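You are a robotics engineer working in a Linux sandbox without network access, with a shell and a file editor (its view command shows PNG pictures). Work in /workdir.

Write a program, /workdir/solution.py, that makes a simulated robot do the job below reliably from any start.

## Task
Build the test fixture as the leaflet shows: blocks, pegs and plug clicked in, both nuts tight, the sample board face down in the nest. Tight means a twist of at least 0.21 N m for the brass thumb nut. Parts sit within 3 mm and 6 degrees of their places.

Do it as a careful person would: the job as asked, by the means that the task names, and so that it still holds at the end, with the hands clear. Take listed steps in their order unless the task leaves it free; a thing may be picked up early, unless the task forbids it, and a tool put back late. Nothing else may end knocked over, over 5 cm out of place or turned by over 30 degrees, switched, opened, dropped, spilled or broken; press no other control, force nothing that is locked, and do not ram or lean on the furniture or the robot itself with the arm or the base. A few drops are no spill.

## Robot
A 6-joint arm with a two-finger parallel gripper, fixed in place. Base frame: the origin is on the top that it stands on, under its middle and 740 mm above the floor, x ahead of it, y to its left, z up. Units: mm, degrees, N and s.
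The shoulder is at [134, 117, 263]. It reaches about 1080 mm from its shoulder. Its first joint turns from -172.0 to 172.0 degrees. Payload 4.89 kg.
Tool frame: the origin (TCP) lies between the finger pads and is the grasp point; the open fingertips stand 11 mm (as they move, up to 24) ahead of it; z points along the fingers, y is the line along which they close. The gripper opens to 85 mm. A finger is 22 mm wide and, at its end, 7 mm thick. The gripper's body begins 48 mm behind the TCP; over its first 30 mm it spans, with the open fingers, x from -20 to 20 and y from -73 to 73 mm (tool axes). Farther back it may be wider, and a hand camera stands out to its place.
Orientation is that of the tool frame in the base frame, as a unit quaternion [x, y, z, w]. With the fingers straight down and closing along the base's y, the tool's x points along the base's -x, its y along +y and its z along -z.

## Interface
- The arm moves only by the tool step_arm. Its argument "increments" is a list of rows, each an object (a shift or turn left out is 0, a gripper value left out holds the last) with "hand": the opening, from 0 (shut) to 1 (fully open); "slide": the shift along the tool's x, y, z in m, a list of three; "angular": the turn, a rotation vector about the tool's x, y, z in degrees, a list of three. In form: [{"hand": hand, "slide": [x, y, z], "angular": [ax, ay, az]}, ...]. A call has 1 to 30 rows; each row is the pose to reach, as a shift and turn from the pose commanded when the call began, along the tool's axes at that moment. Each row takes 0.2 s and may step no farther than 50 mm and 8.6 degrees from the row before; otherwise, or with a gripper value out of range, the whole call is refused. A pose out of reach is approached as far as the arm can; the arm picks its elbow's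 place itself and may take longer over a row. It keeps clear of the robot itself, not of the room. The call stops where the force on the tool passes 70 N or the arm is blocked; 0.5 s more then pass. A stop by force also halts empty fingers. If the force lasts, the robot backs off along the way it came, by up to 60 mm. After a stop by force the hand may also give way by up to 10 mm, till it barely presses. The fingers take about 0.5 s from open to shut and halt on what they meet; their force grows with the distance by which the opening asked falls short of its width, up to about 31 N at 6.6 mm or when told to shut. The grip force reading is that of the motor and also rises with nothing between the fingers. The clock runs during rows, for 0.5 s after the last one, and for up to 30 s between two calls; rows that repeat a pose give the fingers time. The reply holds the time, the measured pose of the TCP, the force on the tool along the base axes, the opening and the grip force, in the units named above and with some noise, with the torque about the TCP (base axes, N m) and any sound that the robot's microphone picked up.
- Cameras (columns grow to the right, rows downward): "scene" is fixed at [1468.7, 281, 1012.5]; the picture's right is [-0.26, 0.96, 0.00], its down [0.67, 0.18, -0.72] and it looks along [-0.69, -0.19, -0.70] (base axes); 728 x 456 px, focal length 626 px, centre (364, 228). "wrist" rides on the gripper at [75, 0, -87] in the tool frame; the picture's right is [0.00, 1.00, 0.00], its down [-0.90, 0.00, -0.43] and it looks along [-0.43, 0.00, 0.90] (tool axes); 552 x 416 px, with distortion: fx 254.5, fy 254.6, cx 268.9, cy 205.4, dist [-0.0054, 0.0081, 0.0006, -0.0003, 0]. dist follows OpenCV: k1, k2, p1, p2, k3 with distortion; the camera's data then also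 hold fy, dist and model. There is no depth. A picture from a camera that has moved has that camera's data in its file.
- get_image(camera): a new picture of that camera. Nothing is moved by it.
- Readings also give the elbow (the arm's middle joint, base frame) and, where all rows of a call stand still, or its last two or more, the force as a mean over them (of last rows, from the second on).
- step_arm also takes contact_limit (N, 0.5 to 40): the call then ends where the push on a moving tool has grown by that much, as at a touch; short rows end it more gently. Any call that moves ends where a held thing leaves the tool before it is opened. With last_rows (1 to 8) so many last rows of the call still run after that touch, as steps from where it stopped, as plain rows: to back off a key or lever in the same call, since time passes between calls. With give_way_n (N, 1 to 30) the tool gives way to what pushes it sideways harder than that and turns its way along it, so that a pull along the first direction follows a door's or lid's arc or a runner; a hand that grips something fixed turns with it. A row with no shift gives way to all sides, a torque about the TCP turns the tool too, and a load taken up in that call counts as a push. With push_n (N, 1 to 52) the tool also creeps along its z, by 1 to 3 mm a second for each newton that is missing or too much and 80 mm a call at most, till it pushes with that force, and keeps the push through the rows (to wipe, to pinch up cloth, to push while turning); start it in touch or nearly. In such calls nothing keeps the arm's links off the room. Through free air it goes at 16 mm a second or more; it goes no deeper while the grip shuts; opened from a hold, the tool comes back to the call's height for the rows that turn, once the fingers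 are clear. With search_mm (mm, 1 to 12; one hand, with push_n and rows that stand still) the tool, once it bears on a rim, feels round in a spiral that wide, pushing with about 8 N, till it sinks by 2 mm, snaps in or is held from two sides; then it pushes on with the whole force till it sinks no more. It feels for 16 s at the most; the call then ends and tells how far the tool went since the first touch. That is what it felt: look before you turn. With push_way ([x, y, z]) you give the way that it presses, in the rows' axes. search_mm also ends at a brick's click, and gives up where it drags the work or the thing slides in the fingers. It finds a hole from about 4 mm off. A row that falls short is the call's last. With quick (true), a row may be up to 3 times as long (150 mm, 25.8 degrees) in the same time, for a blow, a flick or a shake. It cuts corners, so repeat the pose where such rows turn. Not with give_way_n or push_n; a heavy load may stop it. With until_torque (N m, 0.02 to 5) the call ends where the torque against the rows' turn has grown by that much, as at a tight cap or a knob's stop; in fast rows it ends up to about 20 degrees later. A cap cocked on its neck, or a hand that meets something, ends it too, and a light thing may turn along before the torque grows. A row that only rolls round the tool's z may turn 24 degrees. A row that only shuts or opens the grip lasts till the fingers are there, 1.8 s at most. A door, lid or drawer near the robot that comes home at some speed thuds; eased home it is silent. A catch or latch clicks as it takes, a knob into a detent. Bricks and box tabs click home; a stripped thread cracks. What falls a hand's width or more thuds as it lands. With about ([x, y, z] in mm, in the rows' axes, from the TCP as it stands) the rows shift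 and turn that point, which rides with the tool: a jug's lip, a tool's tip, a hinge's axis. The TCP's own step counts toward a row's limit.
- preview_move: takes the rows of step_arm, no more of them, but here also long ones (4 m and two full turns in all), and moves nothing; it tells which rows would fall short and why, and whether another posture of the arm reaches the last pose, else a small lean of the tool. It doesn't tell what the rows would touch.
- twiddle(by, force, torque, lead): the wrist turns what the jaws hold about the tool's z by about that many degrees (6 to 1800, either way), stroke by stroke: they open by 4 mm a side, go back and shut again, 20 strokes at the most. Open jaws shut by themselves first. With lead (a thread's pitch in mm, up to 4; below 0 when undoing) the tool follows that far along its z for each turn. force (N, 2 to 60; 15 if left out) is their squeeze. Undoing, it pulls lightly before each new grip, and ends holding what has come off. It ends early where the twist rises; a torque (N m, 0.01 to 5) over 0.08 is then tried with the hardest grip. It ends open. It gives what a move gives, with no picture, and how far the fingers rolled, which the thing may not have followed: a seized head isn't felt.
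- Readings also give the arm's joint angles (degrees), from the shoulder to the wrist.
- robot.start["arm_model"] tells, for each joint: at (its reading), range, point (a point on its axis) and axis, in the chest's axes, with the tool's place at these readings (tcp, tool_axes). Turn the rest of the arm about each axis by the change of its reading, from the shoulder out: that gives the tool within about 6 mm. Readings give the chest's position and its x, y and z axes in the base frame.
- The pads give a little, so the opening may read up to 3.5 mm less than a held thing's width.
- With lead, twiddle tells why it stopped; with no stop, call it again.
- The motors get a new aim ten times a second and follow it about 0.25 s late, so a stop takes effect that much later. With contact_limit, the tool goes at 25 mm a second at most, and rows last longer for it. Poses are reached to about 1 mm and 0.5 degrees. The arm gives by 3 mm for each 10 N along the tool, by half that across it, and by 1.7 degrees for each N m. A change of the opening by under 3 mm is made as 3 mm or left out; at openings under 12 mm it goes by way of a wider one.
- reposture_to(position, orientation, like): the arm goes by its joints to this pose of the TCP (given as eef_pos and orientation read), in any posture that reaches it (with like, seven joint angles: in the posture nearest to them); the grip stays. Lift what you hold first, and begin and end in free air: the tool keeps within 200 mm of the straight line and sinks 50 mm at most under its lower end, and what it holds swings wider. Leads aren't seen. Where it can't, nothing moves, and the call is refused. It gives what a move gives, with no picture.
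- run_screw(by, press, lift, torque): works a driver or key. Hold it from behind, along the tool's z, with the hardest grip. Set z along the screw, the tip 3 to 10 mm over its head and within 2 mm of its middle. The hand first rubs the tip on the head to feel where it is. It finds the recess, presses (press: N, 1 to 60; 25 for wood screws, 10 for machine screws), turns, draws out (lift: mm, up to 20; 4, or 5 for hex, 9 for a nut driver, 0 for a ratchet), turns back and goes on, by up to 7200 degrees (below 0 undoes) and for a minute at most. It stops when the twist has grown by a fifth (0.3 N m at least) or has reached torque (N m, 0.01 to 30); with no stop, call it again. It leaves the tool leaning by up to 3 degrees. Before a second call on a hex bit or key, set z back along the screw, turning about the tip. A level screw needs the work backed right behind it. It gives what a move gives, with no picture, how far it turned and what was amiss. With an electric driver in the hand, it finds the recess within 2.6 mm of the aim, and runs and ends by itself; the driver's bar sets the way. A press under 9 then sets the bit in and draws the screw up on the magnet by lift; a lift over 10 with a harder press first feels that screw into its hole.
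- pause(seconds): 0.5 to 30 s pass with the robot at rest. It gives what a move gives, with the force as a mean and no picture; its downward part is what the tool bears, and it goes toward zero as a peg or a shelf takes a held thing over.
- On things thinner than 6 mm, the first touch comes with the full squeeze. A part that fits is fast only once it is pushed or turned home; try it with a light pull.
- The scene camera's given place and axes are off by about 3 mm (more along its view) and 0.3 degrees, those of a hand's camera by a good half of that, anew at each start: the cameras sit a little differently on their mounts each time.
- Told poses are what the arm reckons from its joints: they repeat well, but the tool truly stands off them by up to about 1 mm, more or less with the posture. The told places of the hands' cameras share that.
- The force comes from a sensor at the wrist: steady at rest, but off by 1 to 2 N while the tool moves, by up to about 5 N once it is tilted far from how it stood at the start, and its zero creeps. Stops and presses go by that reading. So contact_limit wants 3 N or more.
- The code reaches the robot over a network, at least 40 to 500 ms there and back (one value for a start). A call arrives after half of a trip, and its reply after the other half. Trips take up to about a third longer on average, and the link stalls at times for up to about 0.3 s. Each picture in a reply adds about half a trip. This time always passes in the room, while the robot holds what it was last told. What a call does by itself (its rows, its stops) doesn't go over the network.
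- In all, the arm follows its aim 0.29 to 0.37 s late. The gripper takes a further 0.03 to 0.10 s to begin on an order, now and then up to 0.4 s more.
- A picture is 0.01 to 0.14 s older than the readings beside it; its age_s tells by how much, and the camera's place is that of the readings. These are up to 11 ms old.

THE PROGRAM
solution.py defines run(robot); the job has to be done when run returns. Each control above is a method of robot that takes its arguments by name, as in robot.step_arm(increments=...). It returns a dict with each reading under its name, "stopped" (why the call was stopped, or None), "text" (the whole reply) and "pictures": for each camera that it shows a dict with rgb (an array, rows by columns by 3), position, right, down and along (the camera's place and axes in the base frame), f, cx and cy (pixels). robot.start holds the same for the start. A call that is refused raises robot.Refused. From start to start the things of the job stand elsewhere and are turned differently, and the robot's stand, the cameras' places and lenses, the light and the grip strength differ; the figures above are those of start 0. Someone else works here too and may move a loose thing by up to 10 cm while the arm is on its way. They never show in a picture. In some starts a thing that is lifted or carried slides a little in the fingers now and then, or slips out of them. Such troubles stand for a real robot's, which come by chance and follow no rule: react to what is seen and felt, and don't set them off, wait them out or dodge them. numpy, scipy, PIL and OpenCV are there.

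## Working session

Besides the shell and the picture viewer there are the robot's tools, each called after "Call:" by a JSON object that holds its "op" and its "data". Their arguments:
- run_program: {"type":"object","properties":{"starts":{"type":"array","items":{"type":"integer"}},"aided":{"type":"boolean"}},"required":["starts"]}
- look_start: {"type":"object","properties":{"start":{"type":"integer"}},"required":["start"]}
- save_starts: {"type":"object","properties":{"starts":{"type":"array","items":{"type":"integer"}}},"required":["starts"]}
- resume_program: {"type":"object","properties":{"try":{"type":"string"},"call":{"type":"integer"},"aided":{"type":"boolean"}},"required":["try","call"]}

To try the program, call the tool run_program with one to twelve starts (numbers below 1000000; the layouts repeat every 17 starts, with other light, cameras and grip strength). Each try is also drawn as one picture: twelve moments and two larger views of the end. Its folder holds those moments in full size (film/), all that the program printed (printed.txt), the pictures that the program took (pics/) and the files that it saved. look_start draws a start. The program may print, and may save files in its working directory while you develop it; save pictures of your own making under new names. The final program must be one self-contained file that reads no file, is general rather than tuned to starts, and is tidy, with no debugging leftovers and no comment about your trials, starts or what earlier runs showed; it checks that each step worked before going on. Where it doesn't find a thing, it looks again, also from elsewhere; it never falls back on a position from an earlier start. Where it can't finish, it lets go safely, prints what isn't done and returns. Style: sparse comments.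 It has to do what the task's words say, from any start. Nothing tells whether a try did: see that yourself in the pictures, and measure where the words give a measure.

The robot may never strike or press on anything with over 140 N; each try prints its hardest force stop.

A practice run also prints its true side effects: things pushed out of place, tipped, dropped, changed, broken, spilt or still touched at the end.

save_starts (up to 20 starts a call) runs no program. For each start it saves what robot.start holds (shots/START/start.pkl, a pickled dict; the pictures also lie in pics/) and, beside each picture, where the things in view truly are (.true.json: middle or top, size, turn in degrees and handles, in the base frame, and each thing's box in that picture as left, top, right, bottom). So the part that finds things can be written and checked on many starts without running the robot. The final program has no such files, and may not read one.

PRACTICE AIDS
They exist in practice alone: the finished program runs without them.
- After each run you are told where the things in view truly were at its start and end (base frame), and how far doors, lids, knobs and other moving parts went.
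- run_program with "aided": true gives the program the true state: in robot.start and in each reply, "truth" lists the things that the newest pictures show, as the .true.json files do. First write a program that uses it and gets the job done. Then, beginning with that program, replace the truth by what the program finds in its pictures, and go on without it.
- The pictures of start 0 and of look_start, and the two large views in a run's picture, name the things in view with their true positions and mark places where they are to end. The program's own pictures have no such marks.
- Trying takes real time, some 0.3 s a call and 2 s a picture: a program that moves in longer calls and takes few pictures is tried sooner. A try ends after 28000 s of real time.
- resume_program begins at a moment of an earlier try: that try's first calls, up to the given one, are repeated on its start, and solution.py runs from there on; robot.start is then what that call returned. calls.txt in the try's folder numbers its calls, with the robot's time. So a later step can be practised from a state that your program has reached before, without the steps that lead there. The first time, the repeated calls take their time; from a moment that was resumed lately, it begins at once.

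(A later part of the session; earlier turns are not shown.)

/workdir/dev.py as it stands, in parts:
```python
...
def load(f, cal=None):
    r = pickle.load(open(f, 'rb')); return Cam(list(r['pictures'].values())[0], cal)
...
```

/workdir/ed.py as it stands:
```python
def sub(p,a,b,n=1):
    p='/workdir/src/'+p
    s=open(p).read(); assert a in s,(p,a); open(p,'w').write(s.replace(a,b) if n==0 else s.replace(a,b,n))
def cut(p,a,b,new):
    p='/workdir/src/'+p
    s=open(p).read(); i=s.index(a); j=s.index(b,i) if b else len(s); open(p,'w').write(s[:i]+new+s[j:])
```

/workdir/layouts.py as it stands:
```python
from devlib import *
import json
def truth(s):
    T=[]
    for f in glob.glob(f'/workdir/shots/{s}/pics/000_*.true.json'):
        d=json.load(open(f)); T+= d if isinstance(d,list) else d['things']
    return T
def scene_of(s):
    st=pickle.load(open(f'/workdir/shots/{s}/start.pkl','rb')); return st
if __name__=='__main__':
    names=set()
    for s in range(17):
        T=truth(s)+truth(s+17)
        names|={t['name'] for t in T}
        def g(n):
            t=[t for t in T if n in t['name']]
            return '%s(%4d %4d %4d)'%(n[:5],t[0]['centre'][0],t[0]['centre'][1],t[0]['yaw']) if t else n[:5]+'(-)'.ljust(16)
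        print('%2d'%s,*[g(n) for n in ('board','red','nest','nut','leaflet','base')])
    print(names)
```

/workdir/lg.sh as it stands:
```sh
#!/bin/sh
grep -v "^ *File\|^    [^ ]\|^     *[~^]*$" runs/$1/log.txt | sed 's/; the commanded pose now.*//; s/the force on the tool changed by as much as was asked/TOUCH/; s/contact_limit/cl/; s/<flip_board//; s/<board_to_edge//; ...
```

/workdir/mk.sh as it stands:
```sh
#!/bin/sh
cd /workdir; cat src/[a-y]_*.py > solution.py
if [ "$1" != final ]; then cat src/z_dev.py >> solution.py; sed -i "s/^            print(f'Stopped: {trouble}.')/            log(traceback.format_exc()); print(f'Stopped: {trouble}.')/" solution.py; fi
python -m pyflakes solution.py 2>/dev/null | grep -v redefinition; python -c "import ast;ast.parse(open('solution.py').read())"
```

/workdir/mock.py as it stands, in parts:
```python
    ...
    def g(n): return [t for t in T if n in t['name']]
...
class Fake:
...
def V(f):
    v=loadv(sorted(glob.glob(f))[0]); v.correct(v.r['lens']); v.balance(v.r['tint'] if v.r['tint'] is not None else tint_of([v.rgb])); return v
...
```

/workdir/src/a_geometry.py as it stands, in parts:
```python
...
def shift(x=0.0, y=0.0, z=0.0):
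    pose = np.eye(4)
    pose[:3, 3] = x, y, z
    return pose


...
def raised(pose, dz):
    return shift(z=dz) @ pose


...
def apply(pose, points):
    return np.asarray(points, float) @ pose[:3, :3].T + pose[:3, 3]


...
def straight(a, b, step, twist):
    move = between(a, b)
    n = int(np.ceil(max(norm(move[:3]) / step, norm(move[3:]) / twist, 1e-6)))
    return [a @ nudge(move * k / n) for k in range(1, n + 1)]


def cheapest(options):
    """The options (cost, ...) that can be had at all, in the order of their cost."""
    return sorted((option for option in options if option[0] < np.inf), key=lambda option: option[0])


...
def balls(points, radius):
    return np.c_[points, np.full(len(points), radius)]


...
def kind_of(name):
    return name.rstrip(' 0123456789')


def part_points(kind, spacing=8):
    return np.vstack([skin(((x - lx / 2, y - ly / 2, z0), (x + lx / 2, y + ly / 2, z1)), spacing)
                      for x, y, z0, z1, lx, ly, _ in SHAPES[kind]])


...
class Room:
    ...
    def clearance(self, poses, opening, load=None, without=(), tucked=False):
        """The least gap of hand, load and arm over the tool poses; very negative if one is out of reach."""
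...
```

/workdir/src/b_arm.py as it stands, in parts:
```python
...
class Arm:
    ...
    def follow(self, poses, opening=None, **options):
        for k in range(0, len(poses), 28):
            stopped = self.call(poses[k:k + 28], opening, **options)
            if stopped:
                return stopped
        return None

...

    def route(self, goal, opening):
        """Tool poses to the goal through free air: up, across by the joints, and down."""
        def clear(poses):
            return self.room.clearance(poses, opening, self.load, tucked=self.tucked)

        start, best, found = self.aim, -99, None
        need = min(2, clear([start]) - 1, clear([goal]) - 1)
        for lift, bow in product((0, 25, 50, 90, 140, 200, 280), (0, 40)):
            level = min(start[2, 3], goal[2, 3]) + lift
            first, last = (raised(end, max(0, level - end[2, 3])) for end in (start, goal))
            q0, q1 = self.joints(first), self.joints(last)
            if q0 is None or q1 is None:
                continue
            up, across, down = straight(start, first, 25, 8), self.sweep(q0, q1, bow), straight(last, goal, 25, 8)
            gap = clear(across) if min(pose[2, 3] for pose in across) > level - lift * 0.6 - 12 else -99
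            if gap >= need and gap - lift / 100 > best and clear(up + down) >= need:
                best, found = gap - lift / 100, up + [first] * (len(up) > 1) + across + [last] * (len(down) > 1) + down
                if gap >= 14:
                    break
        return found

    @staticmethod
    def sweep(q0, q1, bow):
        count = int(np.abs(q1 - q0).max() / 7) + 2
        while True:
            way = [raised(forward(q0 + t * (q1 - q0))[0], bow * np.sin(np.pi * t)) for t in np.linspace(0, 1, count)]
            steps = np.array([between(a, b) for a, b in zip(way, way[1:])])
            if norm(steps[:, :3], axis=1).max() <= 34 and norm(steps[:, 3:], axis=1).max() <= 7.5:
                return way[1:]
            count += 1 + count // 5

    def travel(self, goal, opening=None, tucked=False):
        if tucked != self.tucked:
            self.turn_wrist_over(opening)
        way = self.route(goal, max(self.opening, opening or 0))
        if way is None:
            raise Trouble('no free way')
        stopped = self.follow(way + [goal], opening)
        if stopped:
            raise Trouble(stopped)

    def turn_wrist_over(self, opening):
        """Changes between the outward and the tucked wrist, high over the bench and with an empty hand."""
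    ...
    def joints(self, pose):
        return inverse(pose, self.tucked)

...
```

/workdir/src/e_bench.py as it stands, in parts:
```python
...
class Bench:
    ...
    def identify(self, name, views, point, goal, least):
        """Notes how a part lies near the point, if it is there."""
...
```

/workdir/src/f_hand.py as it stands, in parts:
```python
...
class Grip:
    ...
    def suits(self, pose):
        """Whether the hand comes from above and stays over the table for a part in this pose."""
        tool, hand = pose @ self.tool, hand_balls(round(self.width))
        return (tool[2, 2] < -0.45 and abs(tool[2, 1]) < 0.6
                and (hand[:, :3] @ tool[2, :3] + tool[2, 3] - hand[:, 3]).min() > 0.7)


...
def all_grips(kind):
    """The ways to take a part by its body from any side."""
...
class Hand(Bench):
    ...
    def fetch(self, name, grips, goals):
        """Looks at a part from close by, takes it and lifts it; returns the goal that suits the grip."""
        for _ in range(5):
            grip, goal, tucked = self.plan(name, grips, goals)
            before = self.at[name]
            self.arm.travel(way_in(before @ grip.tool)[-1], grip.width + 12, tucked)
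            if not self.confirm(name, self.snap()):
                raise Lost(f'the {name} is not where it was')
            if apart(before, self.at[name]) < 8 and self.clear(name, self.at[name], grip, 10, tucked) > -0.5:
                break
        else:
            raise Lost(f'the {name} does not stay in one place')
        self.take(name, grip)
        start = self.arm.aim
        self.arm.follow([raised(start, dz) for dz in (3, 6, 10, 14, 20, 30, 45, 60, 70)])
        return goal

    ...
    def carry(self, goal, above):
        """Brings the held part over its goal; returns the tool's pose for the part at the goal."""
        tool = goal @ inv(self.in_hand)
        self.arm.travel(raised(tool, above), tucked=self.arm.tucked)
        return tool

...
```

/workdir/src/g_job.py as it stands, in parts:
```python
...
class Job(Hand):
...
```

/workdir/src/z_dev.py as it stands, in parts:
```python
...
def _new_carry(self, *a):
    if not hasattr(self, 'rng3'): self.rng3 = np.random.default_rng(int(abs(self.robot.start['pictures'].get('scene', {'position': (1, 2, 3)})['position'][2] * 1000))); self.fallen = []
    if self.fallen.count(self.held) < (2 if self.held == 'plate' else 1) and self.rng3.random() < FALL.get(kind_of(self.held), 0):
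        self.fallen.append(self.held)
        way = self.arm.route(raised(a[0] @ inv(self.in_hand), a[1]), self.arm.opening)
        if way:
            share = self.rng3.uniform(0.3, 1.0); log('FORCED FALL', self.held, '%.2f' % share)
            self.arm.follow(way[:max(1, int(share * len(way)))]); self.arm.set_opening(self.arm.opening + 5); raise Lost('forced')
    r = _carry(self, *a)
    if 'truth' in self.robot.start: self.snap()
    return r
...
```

```bash
cd /workdir && cat > t31.py <<'E'
from mock import *
def low_route(self, goal, opening):
    def clear(poses):
        return self.room.clearance(poses, opening, self.load, tucked=self.tucked)
    def bottom(pose):
        return apply(pose, self.load[:, :3])[:, 2].min()
    def rise(pose):
        return next((dz for dz in np.arange(48, 150, 12) - bottom(pose) if clear([raised(pose, dz)]) > 12), np.inf)
    q0, q1 = self.joints(self.aim), self.joints(goal)
    if q0 is None or q1 is None: return None
    way = [self.aim] + self.sweep(q0, q1, 0)
    side = np.cross(goal[:3, 3] - self.aim[:3, 3], (0, 0, 1)); side /= norm(side) + 1
    options = []
    for bow in (0, 30, -30, 60, -60):
        bowed = [shift(*side * bow * np.sin(np.pi * t)) @ pose for t, pose in zip(np.linspace(0, 1, len(way)), way)]
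        z = np.array([rise(pose) + bottom(pose) for pose in bowed])
        z = np.max([z, np.r_[z[1:], 0] - SL, np.r_[0, z[:-1]] - SL], axis=0)
        if np.isfinite(z).all():
            options.append((z.mean() + abs(bow) / 6, [raised(pose, h - bottom(pose)) for pose, h in zip(bowed, z)]))
    need = min(2, clear([self.aim]) - 1, clear([goal]) - 1)
    for _, poses in cheapest(options):
        poses = [self.aim, *poses, goal]
        path = [p for a, b in zip(poses, poses[1:]) for p in straight(a, b, 36, 7.6)]
        fine = [p for a, b in zip(poses, poses[1:]) for p in straight(a, b, 12, 7.6)]
        if clear(fine) >= need: return path
SL = 12
tot = {}
for d in sys.argv[1:]:
    fs = sorted(glob.glob(f'runs/{d}/*.pkl'))
    for f0, f1 in zip(fs, fs[1:]):
        if '_fetch_' not in f0: continue
        r0, r1 = (pickle.load(open(f, 'rb')) for f in (f0, f1))
        if not r1['held']: continue
        name = r1['held']; j = Job(Fake(r1['tool'])); j.at.clear(); j.at.update(r1['at']); A = j.arm
        A.load = balls(apply(r1['in_hand'], part_points(kind_of(name))), 0)
        tool = r0['at'][name] @ inv(r1['in_hand'])
        def bot(p): return apply(p, A.load[:, :3])[:, 2].min()
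        A.aim = raised(tool, 70); old = A.route(r1['tool'], r1['opening'])
        A.aim = raised(tool, 45); t0 = time.time(); new = low_route(A, r1['tool'], r1['opening']); t = time.time() - t0
        if old is None: continue
        ho = np.array([bot(p) for p in old]); hn = np.array([bot(p) for p in new]) if new else ho
        print(d, name, 'old', len(ho), ho.mean().round(), 'new', new and len(hn), hn.mean().round(), hn.round().astype(int), '%.1fs' % t)
E
python t31.py 054_start129 054_start110
```

```text
054_start129 board old 20 96.0 new 22 80.0 [ 83 108 132 120  96  72  48  48  60  72  72  60  60  60  72  84  96  96  96  84  72  65] 3.8s
054_start129 red old 14 96.0 new 14 66.0 [48 60 60 60 48 48 66 84 96 96 84 66 48 56] 1.5s
054_start129 yellow old 10 99.0 new 13 57.0 [48 48 48 48 48 48 60 60 66 72 72 72 56] 0.9s
054_start129 blue old 17 102.0 new 17 55.0 [48 48 48 48 48 48 48 48 48 48 60 72 60 72 72 60 56] 1.9s
054_start129 coupler old 18 99.0 new 16 51.0 [48 48 48 48 48 48 48 48 48 48 48 48 60 72 60 55] 1.9s
054_start129 spring 1 old 11 96.0 new 12 65.0 [ 48  48  48  48  48  48  48  66  84  96  96 106] 1.8s
054_start129 spring 2 old 18 117.0 new 18 59.0 [ 48  48  48  48  48  48  48  48  48  48  48  48  60  72  72  84  96 106] 3.2s
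054_start129 spring 3 old 12 99.0 new 12 61.0 [ 48  48  48  48  48  48  48  48  66  84  96 106] 1.7s
054_start129 spring 4 old 12 98.0 new 14 60.0 [ 48  48  48  48  48  48  48  48  48  48  72  84  96 106] 2.1s
054_start129 plate old 15 102.0 new 16 82.0 [ 48  48  48  48  66  84  96  96  96  96  96  96  96  96  96 111] 7.8s
054_start129 nut 1 old 24 114.0 new 25 57.0 [ 48  48  48  48  48  48  48  48  48  48  48  48  48  48  48  48  48  48  48  60  72  84  96  96 101] 2.8s
054_start129 nut 2 old 17 105.0 new 18 59.0 [ 48  48  48  48  48  48  48  48  48  48  48  48  48  66  84  96  96 102] 2.0s
054_start129 peg 1 old 14 95.0 new 17 66.0 [48 48 48 48 48 48 48 60 72 84 84 84 78 72 78 84 89] 2.7s
054_start129 peg 2 old 38 85.0 new 38 61.0 [48 48 48 48 48 48 48 48 48 48 48 48 48 48 48 48 48 48 48 48 48 48 48 60 72 72 72 84 84 84 84 84 84 84 84 84 84 87] 6.4s
054_start129 peg 3 old 40 113.0 new 40 62.0 [ 48  48  48  48  48  48  48  48  48  48  48  48  48  48  48  48  48  48  48  48  48  48  48  48  48  48  48  60  72  84  84  84  96  96 108 108 108 108  96  88] 6.5s
054_start129 peg 4 old 19 109.0 new 17 60.0 [48 48 48 48 48 48 48 48 48 48 48 60 72 84 84 96 88] 2.0s
054_start129 plug old 22 103.0 new 20 59.0 [48 48 48 48 48 48 48 48 48 48 48 48 48 72 84 96 96 84 72 56] 3.8s
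054_start129 board old 10 108.0 new 8 92.0 [ 60  72  84  96 108 108 108 101] 3.5s
054_start110 board old 10 85.0 new 8 71.0 [96 96 96 84 72 48 48 30] 1.4s
054_start110 red old 16 101.0 new 14 54.0 [48 60 72 60 60 48 48 48 48 48 60 48 48 56] 1.4s
054_start110 yellow old 14 97.0 new 10 63.0 [48 48 48 48 72 84 84 72 72 55] 1.1s
054_start110 blue old 20 112.0 new 21 60.0 [48 48 48 48 48 48 48 60 60 60 48 48 48 48 66 84 96 84 84 72 57] 1.7s
054_start110 coupler old 21 111.0 new 17 57.0 [48 48 48 48 60 60 48 48 48 48 48 60 72 72 84 72 58] 1.7s
054_start110 spring 1 old 11 93.0 new 12 63.0 [ 48  48  48  48  48  48  48  60  72  84  96 106] 1.7s
054_start110 spring 2 old 14 93.0 new 14 62.0 [ 48  48  48  48  48  48  48  48  60  72  72  84  96 106] 2.0s
054_start110 spring 3 old 8 93.0 new 9 66.0 [ 48  48  48  48  48  66  84  96 105] 1.2s
054_start110 spring 4 old 11 93.0 new 12 63.0 [ 48  48  48  48  48  48  48  60  72  84  96 106] 1.5s
054_start110 plate old 14 117.0 new 15 85.0 [ 48  48  48  66  84  96  96  96  96  96  96  96  96  96 111] 7.7s
054_start110 nut 1 old 18 95.0 new 19 60.0 [ 48  48  48  48  48  48  48  48  48  48  48  48  48  60  72  84  96  96 102] 2.3s
054_start110 nut 2 old 12 92.0 new 13 65.0 [ 48  48  48  48  48  48  48  60  72  84  96  96 100] 2.0s
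054_start110 peg 1 old 14 103.0 new 11 71.0 [48 48 48 60 72 84 96 84 72 84 87] 2.2s
054_start110 peg 2 old 12 50.0 new 12 46.0 [48 48 48 48 48 48 48 48 48 48 48 29] 1.2s
054_start110 peg 2 old 20 38.0 new 20 47.0 [48 48 48 48 48 48 48 48 48 48 48 48 48 48 48 48 48 48 48 30] 1.8s
054_start110 peg 2 old 14 81.0 new 14 69.0 [48 48 48 48 48 60 72 84 84 84 84 84 84 89] 2.6s
054_start110 peg 3 old 14 47.0 new 14 47.0 [48 48 48 48 48 48 48 48 48 48 48 48 48 29] 1.5s
054_start110 peg 3 old 20 39.0 new 20 47.0 [48 48 48 48 48 48 48 48 48 48 48 48 48 48 48 48 48 48 48 30] 2.6s
054_start110 peg 3 old 13 113.0 new 8 78.0 [48 60 72 84 84 96 96 87] 2.0s
054_start110 peg 4 old 16 38.0 new 16 47.0 [48 48 48 48 48 48 48 48 48 48 48 48 48 48 48 29] 2.5s
054_start110 peg 4 old 10 97.0 new 10 64.0 [48 48 48 48 48 60 72 84 96 88] 2.6s
054_start110 plug old 18 107.0 new 18 67.0 [48 48 48 48 48 48 48 60 72 72 84 84 96 96 96 84 72 53] 3.9s
054_start110 board old 12 110.0 new 12 90.0 [ 48  48  72  84  96 108 108 108 108  96 108 101] 3.4s
```

```bash
cd /workdir && python - <<'E'
from ed import *
cut('b_arm.py','    def route(self','    @staticmethod','''    def clear(self, poses, opening):
        return self.room.clearance(poses, opening, self.load, tucked=self.tucked)

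    def gap_needed(self, goal, opening):
        return min(2, self.clear([self.aim], opening) - 1, self.clear([goal], opening) - 1)

    def route(self, goal, opening):
        """Tool poses to the goal through free air: up, across by the joints, and down."""
        start, need, best, found = self.aim, self.gap_needed(goal, opening), -99, None
        for lift, bow in product((0, 25, 50, 90, 140, 200, 280), (0, 40)):
            level = min(start[2, 3], goal[2, 3]) + lift
            first, last = (raised(end, max(0, level - end[2, 3])) for end in (start, goal))
            q0, q1 = self.joints(first), self.joints(last)
            if q0 is None or q1 is None:
                continue
            up, across, down = straight(start, first, 25, 8), self.sweep(q0, q1, bow), straight(last, goal, 25, 8)
            gap = self.clear(across, opening) if min(pose[2, 3] for pose in across) > level - lift * 0.6 - 12 else -99
            if gap >= need and gap - lift / 100 > best and self.clear(up + down, opening) >= need:
                best, found = gap - lift / 100, up + [first] * (len(up) > 1) + across + [last] * (len(down) > 1) + down
                if gap >= 14:
                    break
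        return found

    def low_route(self, goal, opening):
        """A way for a held part just over the things or round them, so that it does not fall far if it slips."""
        def with_load_at(pose, height):
            return raised(pose, height - apply(pose, self.load[:, :3])[:, 2].min())

        def lowest(pose):
            return next((z for z in range(50, 150, 12) if self.clear([with_load_at(pose, z)], opening) > 13), np.inf)

        def filled(poses, step):
            return [pose for a, b in zip([self.aim, *poses], [*poses, goal]) for pose in straight(a, b, step, 7.6)]

        q0, q1 = self.joints(self.aim), self.joints(goal)
        if q0 is None or q1 is None:
            return None
        way, side = [self.aim] + self.sweep(q0, q1, 0), np.cross((goal - self.aim)[:3, 3], (0, 0, 1))
        bulge = np.outer(np.sin(np.linspace(0, np.pi, len(way))), side / (norm(side) + 30))
        options = []
        for bow in (0, 35, -35, 70, -70):
            bowed = [shift(*bow * aside) @ pose for aside, pose in zip(bulge, way)]
            heights = np.array([lowest(pose) for pose in bowed])
            heights = np.max([heights, np.r_[heights[1:], 0] - 12, np.r_[0, heights[:-1]] - 12], axis=0)
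            if np.isfinite(heights).all():
                options.append((heights.mean() + abs(bow) / 6, list(map(with_load_at, bowed, heights))))
        need = self.gap_needed(goal, opening)
        return next((filled(poses, 36) for _, poses in cheapest(options)
                     if self.clear(filled(poses, 12), opening) >= need), None)

''')
sub('b_arm.py','''    def travel(self, goal, opening=None, tucked=False):
        if tucked != self.tucked:
            self.turn_wrist_over(opening)
        way = self.route(goal, max(self.opening, opening or 0))
''','''    def travel(self, goal, opening=None, tucked=False, low=False):
        if tucked != self.tucked:
            self.turn_wrist_over(opening)
        width = max(self.opening, opening or 0)
        way = low and self.low_route(goal, width) or self.route(goal, width)
''')
sub('f_hand.py','''        self.arm.travel(raised(tool, above), tucked=self.arm.tucked)
''','''        self.arm.travel(raised(tool, above), tucked=self.arm.tucked, low=self.held != 'plate')
''')
sub('f_hand.py','''        self.arm.follow([raised(start, dz) for dz in (3, 6, 10, 14, 20, 30, 45, 60, 70)])
''','''        self.arm.follow([raised(start, dz) for dz in (3, 6, 10, 14, 20, 30, 45) + (60, 70) * (name == 'plate')])
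''')
sub('z_dev.py','''        way = self.arm.route(raised(a[0] @ inv(self.in_hand), a[1]), self.arm.opening)
''','''        to = raised(a[0] @ inv(self.in_hand), a[1]); way = self.held != 'plate' and self.arm.low_route(to, self.arm.opening) or self.arm.route(to, self.arm.opening)
''')
E
./mk.sh; grep -n "self.carry(" src/*.py | grep -v "ex[0-9]"; ./lg.sh 055_start133 210 | grep -B7 -A1 "something is in the way" | head -40
```

```text
src/f_hand.py:152:        tool = self.carry(goal, 30)
src/g_job.py:28:            tool = self.carry(goal, 30)
src/g_job.py:39:        name, tool = self.held, self.carry(goal, start + 15)
src/g_job.py:62:        tool = self.carry(goal, 35)
TROUBLE Cramped ('no room to take the yellow',) plan<fetch<click_in
      plan yellow 1560 w44 cost 1.0 lean 10->10 goal tilt 0  9.0s
86 t227 order<travel<fetch 10  [391.7,-62.2,106.6] F [0.2,0.2,0.5] tq [-0.05,0.03,0.02] o 56.4 g 0.1 
87 PIC 018_fetch_ 
      climb confirm<fetch<regrasp yellow q2.14 [0.3 0.2 0.  0.  0.  0.4]
88 t228 order<take<fetch 2  [396.1,-57.2,68.4] F [-0.1,0.3,0.5] tq [-0.08,-0.01,0.03] o 53.6 g 0.0 
89 t230 order<settle<take<fetch 4 {'cl': 8} [400.7,-54.1,39.3] F [-0.2,-0.6,1.8] tq [-0.01,-0.07,0.02] o 53.6 g 0.0 stopped in row 4: TOUCH
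TROUBLE Trouble ('something is in the way',) settle<take<fetch<regrasp
90 t232 order<back_off<recover 6  [394.4,-59.9,88.8] F [0.2,0.5,-0.6] tq [-0.08,0.03,0.01] o 53.6 g 0.1 
--
POSE yellow 3 q1.95 [404. -51.  17.] tilt 0 err [0.8 0.6 0. ] true tilt 0 20s
      plan yellow 1560 w44 cost 1.0 lean 10->10 goal tilt 0  19.8s
99 t278 order<travel<fetch 10  [391.8,-61.3,106.9] F [0.0,0.1,0.3] tq [-0.04,-0.01,0.01] o 56.4 g 0.1 
100 PIC 022_fetch_ 
      climb confirm<fetch<regrasp yellow q2.14 [-0.2 -0.  -0.   0.   0.   0.1]
101 t280 order<take<fetch 2  [396.5,-56.9,69.1] F [0.0,0.2,0.6] tq [-0.07,0.02,0.02] o 53.2 g 0.1 
102 t282 order<settle<take<fetch 4 {'cl': 8} [400.2,-53.9,39.3] F [-0.2,-0.4,1.7] tq [-0.01,0.0,0.03] o 53.2 g 0.5 stopped in row 4: TOUCH
TROUBLE Trouble ('something is in the way',) settle<take<fetch<regrasp
103 t284 order<back_off<recover 6  [394.0,-59.1,88.9] F [0.0,0.1,-0.6] tq [-0.03,-0.02,0.0] o 53.2 g 0.0 
```

```bash
cd /workdir && cat > t32.py <<'E'
from mock import *
def last_state(d, name):
    fs = sorted(glob.glob(f'runs/{d}/*_look_.pkl'))
    r = pickle.load(open(fs[-1], 'rb')); j = Job(Fake(r['tool'])); j.at.clear(); j.at.update(r['at']); j.in_tray = r['in_tray']
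    j.lens_error, j.tint = r['lens'], r['tint']; j.arm.opening = 0
    vs = [V(f) for f in fs[-3:]]
    t = [t for v in vs for t in v.truth if 'peg' in t['name'] and t['centre'][2] > 50][0]
    print(j.identify(name, vs, np.array(t['centre']), None, 1.2), apply(inv(j.at['plate']), t['centre']).round(1), t['tilt'])
    return j
for d in ('054_start123', '054_start127', '055_start130'):
    j = last_state(d, 'peg 1'); P = j.at['peg 1']
    for slack in (10, 6, 4):
        G = [g for g in all_grips('peg') if g.suits(P)]
        c = np.array([j.room.clearance([P @ g.tool], g.width + slack, None, ('peg 1',)) for g in G])
        print(d, slack, len(G), np.sort(c)[::-1][:6].round(1), (c > -0.4).sum())
E
python t32.py
```

```text
True [-3.5 10.1  7. ] 90
054_start123 10 0 [] 0
054_start123 6 0 [] 0
054_start123 4 0 [] 0
True [-18.2 -11.2   8. ] 103
054_start127 10 0 [] 0
054_start127 6 0 [] 0
054_start127 4 0 [] 0
True [-21.   10.6   4. ] 7
055_start130 10 1750 [-0.8 -0.8 -1.  -1.  -1.  -1. ] 0
055_start130 6 1750 [-0.9 -0.9 -0.9 -0.9 -0.9 -0.9] 0
055_start130 4 1750 [0. 0. 0. 0. 0. 0.] 245
```

```bash
cd /workdir; ls; cat mk.sh; wc -l src/*.py
```

```text
bases.pkl
cal0.npy
cases.pkl
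cases2.pkl
dev.py
devlib.py
drops.py
ed.py
final_035.py
final_037.py
final_042.py
held.py
layouts.py
lf.py
lg.sh
m1.py
m2.py
m3.py
mk.sh
mkcases.py
mkres.py
mock.py
pics
pl.py
runs
sheet.py
shots
sm.sh
solution.py
src
src_bak27
src_bak28
src_bak35
src_bak36
src_bak37
start0
t1.py
t10.py
t11.py
t12.py
t13.py
t14.py
t15.py
t16.py
t17.py
t18.py
t19.py
t2.py
t20.py
t21.py
t22.py
t23.py
t24.py
t25.py
t26.py
t27.py
t28.py
t29.py
t3.py
t30.py
t31.py
t32.py
t4.py
t5.py
t6.py
t7.py
t8.py
t9.py
v
#!/bin/sh
cd /workdir; cat src/[a-y]_*.py > solution.py
if [ "$1" != final ]; then cat src/z_dev.py >> solution.py; sed -i "s/^            print(f'Stopped: {trouble}.')/            log(traceback.format_exc()); print(f'Stopped: {trouble}.')/" solution.py; fi
python -m pyflakes solution.py 2>/dev/null | grep -v redefinition; python -c "import ast;ast.parse(open('solution.py').read())"
   350 src/a_geometry.py
   171 src/b_arm.py
   263 src/c_eye.py
   112 src/d_find.py
   178 src/d_pose.py
   268 src/e_bench.py
    51 src/ex1.py
    13 src/ex10.py
    64 src/ex11.py
    33 src/ex12.py
    15 src/ex13.py
    32 src/ex14.py
    25 src/ex15.py
    28 src/ex2.py
    37 src/ex3.py
    36 src/ex4.py
    29 src/ex5.py
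    26 src/ex6.py
    23 src/ex7.py
    21 src/ex8.py
    37 src/ex9.py
   222 src/f_hand.py
   345 src/g_job.py
   159 src/lib0.py
   121 src/z_dev.py
  2659 total
```

```bash
cd /workdir; cat src/b_arm.py
```

```text
# ---------------------------------------------------------------- moving

class Arm:
    def __init__(self, robot, room):
        self.robot, self.room = robot, room
        self.load, self.tucked = None, False
        self.take(robot.start)
        self.aim = self.pose

    def take(self, reply):
        self.reply = reply
        self.pose = shift(*reply['eef_pos'])
        self.pose[:3, :3] = Rotation.from_quat(reply['orientation']).as_matrix()
        self.opening = reply['opening']
        self.force, self.torque = np.array(reply['wrist_force']), np.array(reply['torque'])

    def order(self, control, **arguments):
        try:
            self.take(control(**arguments))
        except self.robot.Refused as refusal:
            raise Trouble(f'the robot refused: {refusal}') from None

    def heard(self, word):
        return any(word in line for line in self.reply['text'].split('\n') if 'heard' in line)

    def call(self, poses, opening=None, **options):
        """One call through the tool poses; returns why it stopped, or None."""
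        rows = [{'slide': (move[:3] / 1000).tolist(), 'angular': move[3:].tolist()}
                for move in (between(self.aim, pose) for pose in poses)]
        if opening is not None:
            for row, width in zip(rows, np.broadcast_to(opening, len(rows))):
                row['hand'] = float(np.clip(width / 85, 0, 1))
        before = self.opening
        self.order(self.robot.step_arm, increments=rows, **options)
        text, stopped = self.reply['text'], self.reply['stopped']
        off = between(poses[-1], self.pose)
        if not stopped and 'out of reach' in text:
            stopped = 'out of reach'
        astray = norm(off[:3]) > 4 or norm(off[3:]) > 2
        self.aim = self.pose if stopped or astray or 'commanded pose' in text or 'push_n' in options else poses[-1]
        if self.load is not None and opening is None and (self.opening < before - 4 or 'left' in (stopped or '')):
            raise Lost('it left the fingers')
        if stopped and 'passed its limit' in stopped:
            raise Bump('the hand ran into something')
        return stopped

    def follow(self, poses, opening=None, **options):
        for k in range(0, len(poses), 28):
            stopped = self.call(poses[k:k + 28], opening, **options)
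            if stopped:
                return stopped
        return None

    def line(self, goal, step=20, twist=6, rest=0, **options):
        return self.follow(straight(self.aim, goal, step, twist) + [goal] * rest, **options)

    def settle(self, goal, **options):
        """Goes straight to the goal and takes out what is left of the error."""
        if self.line(goal, step=12, rest=1, **options):
            raise Trouble('something is in the way')
        for _ in range(3):
            off = between(goal, self.pose)
            if np.abs(self.pose[:3, 3] - goal[:3, 3]).max() < 0.62 and np.abs(off[3:]).max() < 0.45:
                break
            self.aim = self.pose
            self.line(goal, rest=1)

    def set_opening(self, opening):
        self.call([self.aim], opening)

    def grasp(self, width):
        """Shuts the fingers gently; True if they then hold something of this width."""
        try:
            self.call([self.aim] * 3, [width + 3, max(width - 0.5, 12.5), 0])
        except Bump:
            return False
        return -4 < self.opening - width < 2.5

    def clear(self, poses, opening):
        return self.room.clearance(poses, opening, self.load, tucked=self.tucked)

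    def gap_needed(self, goal, opening):
        return min(2, self.clear([self.aim], opening) - 1, self.clear([goal], opening) - 1)

    def route(self, goal, opening):
        """Tool poses to the goal through free air: up, across by the joints, and down."""
        start, need, best, found = self.aim, self.gap_needed(goal, opening), -99, None
        for lift, bow in product((0, 25, 50, 90, 140, 200, 280), (0, 40)):
            level = min(start[2, 3], goal[2, 3]) + lift
            first, last = (raised(end, max(0, level - end[2, 3])) for end in (start, goal))
            q0, q1 = self.joints(first), self.joints(last)
            if q0 is None or q1 is None:
                continue
            up, across, down = straight(start, first, 25, 8), self.sweep(q0, q1, bow), straight(last, goal, 25, 8)
            gap = self.clear(across, opening) if min(pose[2, 3] for pose in across) > level - lift * 0.6 - 12 else -99
            if gap >= need and gap - lift / 100 > best and self.clear(up + down, opening) >= need:
                best, found = gap - lift / 100, up + [first] * (len(up) > 1) + across + [last] * (len(down) > 1) + down
                if gap >= 14:
                    break
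        return found

    def low_route(self, goal, opening):
        """A way for a held part just over the things or round them, so that it does not fall far if it slips."""
        def with_load_at(pose, height):
            return raised(pose, height - apply(pose, self.load[:, :3])[:, 2].min())

        def lowest(pose):
            return next((z for z in range(50, 150, 12) if self.clear([with_load_at(pose, z)], opening) > 13), np.inf)

        def filled(poses, step):
            return [pose for a, b in zip([self.aim, *poses], [*poses, goal]) for pose in straight(a, b, step, 7.6)]

        q0, q1 = self.joints(self.aim), self.joints(goal)
        if q0 is None or q1 is None:
            return None
        way, side = [self.aim] + self.sweep(q0, q1, 0), np.cross((goal - self.aim)[:3, 3], (0, 0, 1))
        bulge = np.outer(np.sin(np.linspace(0, np.pi, len(way))), side / (norm(side) + 30))
        options = []
        for bow in (0, 35, -35, 70, -70):
            bowed = [shift(*bow * aside) @ pose for aside, pose in zip(bulge, way)]
            heights = np.array([lowest(pose) for pose in bowed])
            heights = np.max([heights, np.r_[heights[1:], 0] - 12, np.r_[0, heights[:-1]] - 12], axis=0)
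            if np.isfinite(heights).all():
                options.append((heights.mean() + abs(bow) / 6, list(map(with_load_at, bowed, heights))))
        need = self.gap_needed(goal, opening)
        return next((filled(poses, 36) for _, poses in cheapest(options)
                     if self.clear(filled(poses, 12), opening) >= need), None)

    @staticmethod
    def sweep(q0, q1, bow):
        count = int(np.abs(q1 - q0).max() / 7) + 2
        while True:
            way = [raised(forward(q0 + t * (q1 - q0))[0], bow * np.sin(np.pi * t)) for t in np.linspace(0, 1, count)]
            steps = np.array([between(a, b) for a, b in zip(way, way[1:])])
            if norm(steps[:, :3], axis=1).max() <= 34 and norm(steps[:, 3:], axis=1).max() <= 7.5:
                return way[1:]
            count += 1 + count // 5

    def travel(self, goal, opening=None, tucked=False, low=False):
        if tucked != self.tucked:
            self.turn_wrist_over(opening)
        width = max(self.opening, opening or 0)
        way = low and self.low_route(goal, width) or self.route(goal, width)
        if way is None:
            raise Trouble('no free way')
        stopped = self.follow(way + [goal], opening)
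        if stopped:
            raise Trouble(stopped)

    def turn_wrist_over(self, opening):
        """Changes between the outward and the tucked wrist, high over the bench and with an empty hand."""
        now = self.joints(self.aim)
        before = np.array([now[0], 5, 100, 15, np.copysign(24, now[4]), now[5] / 2])
        after = before * (1, 1, 1, 1, -1, 1)
        self.travel(forward(before)[0], opening, self.tucked)
        goal = forward(after)[0]
        self.order(self.robot.reposture_to, position=goal[:3, 3].tolist(), like=np.insert(after, 2, 0).tolist(),
                   orientation=Rotation.from_matrix(goal[:3, :3]).as_quat().tolist())
        self.aim, self.tucked = self.pose, self.reply['joint angles'][5] < 0

    def joints(self, pose):
        return inverse(pose, self.tucked)

    def effort(self, *poses, tucked=False):
        """The joint travel through the poses in degrees, endless at or near full stretch."""
        joints = [self.joints(self.aim)] + [inverse(pose, tucked) for pose in poses]
        if not all(in_range(q) and q[2] > 24 for q in joints[1:]):
            return np.inf
        return sum(np.abs(b - a).max() for a, b in zip(joints, joints[1:]) if a is not None)
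```

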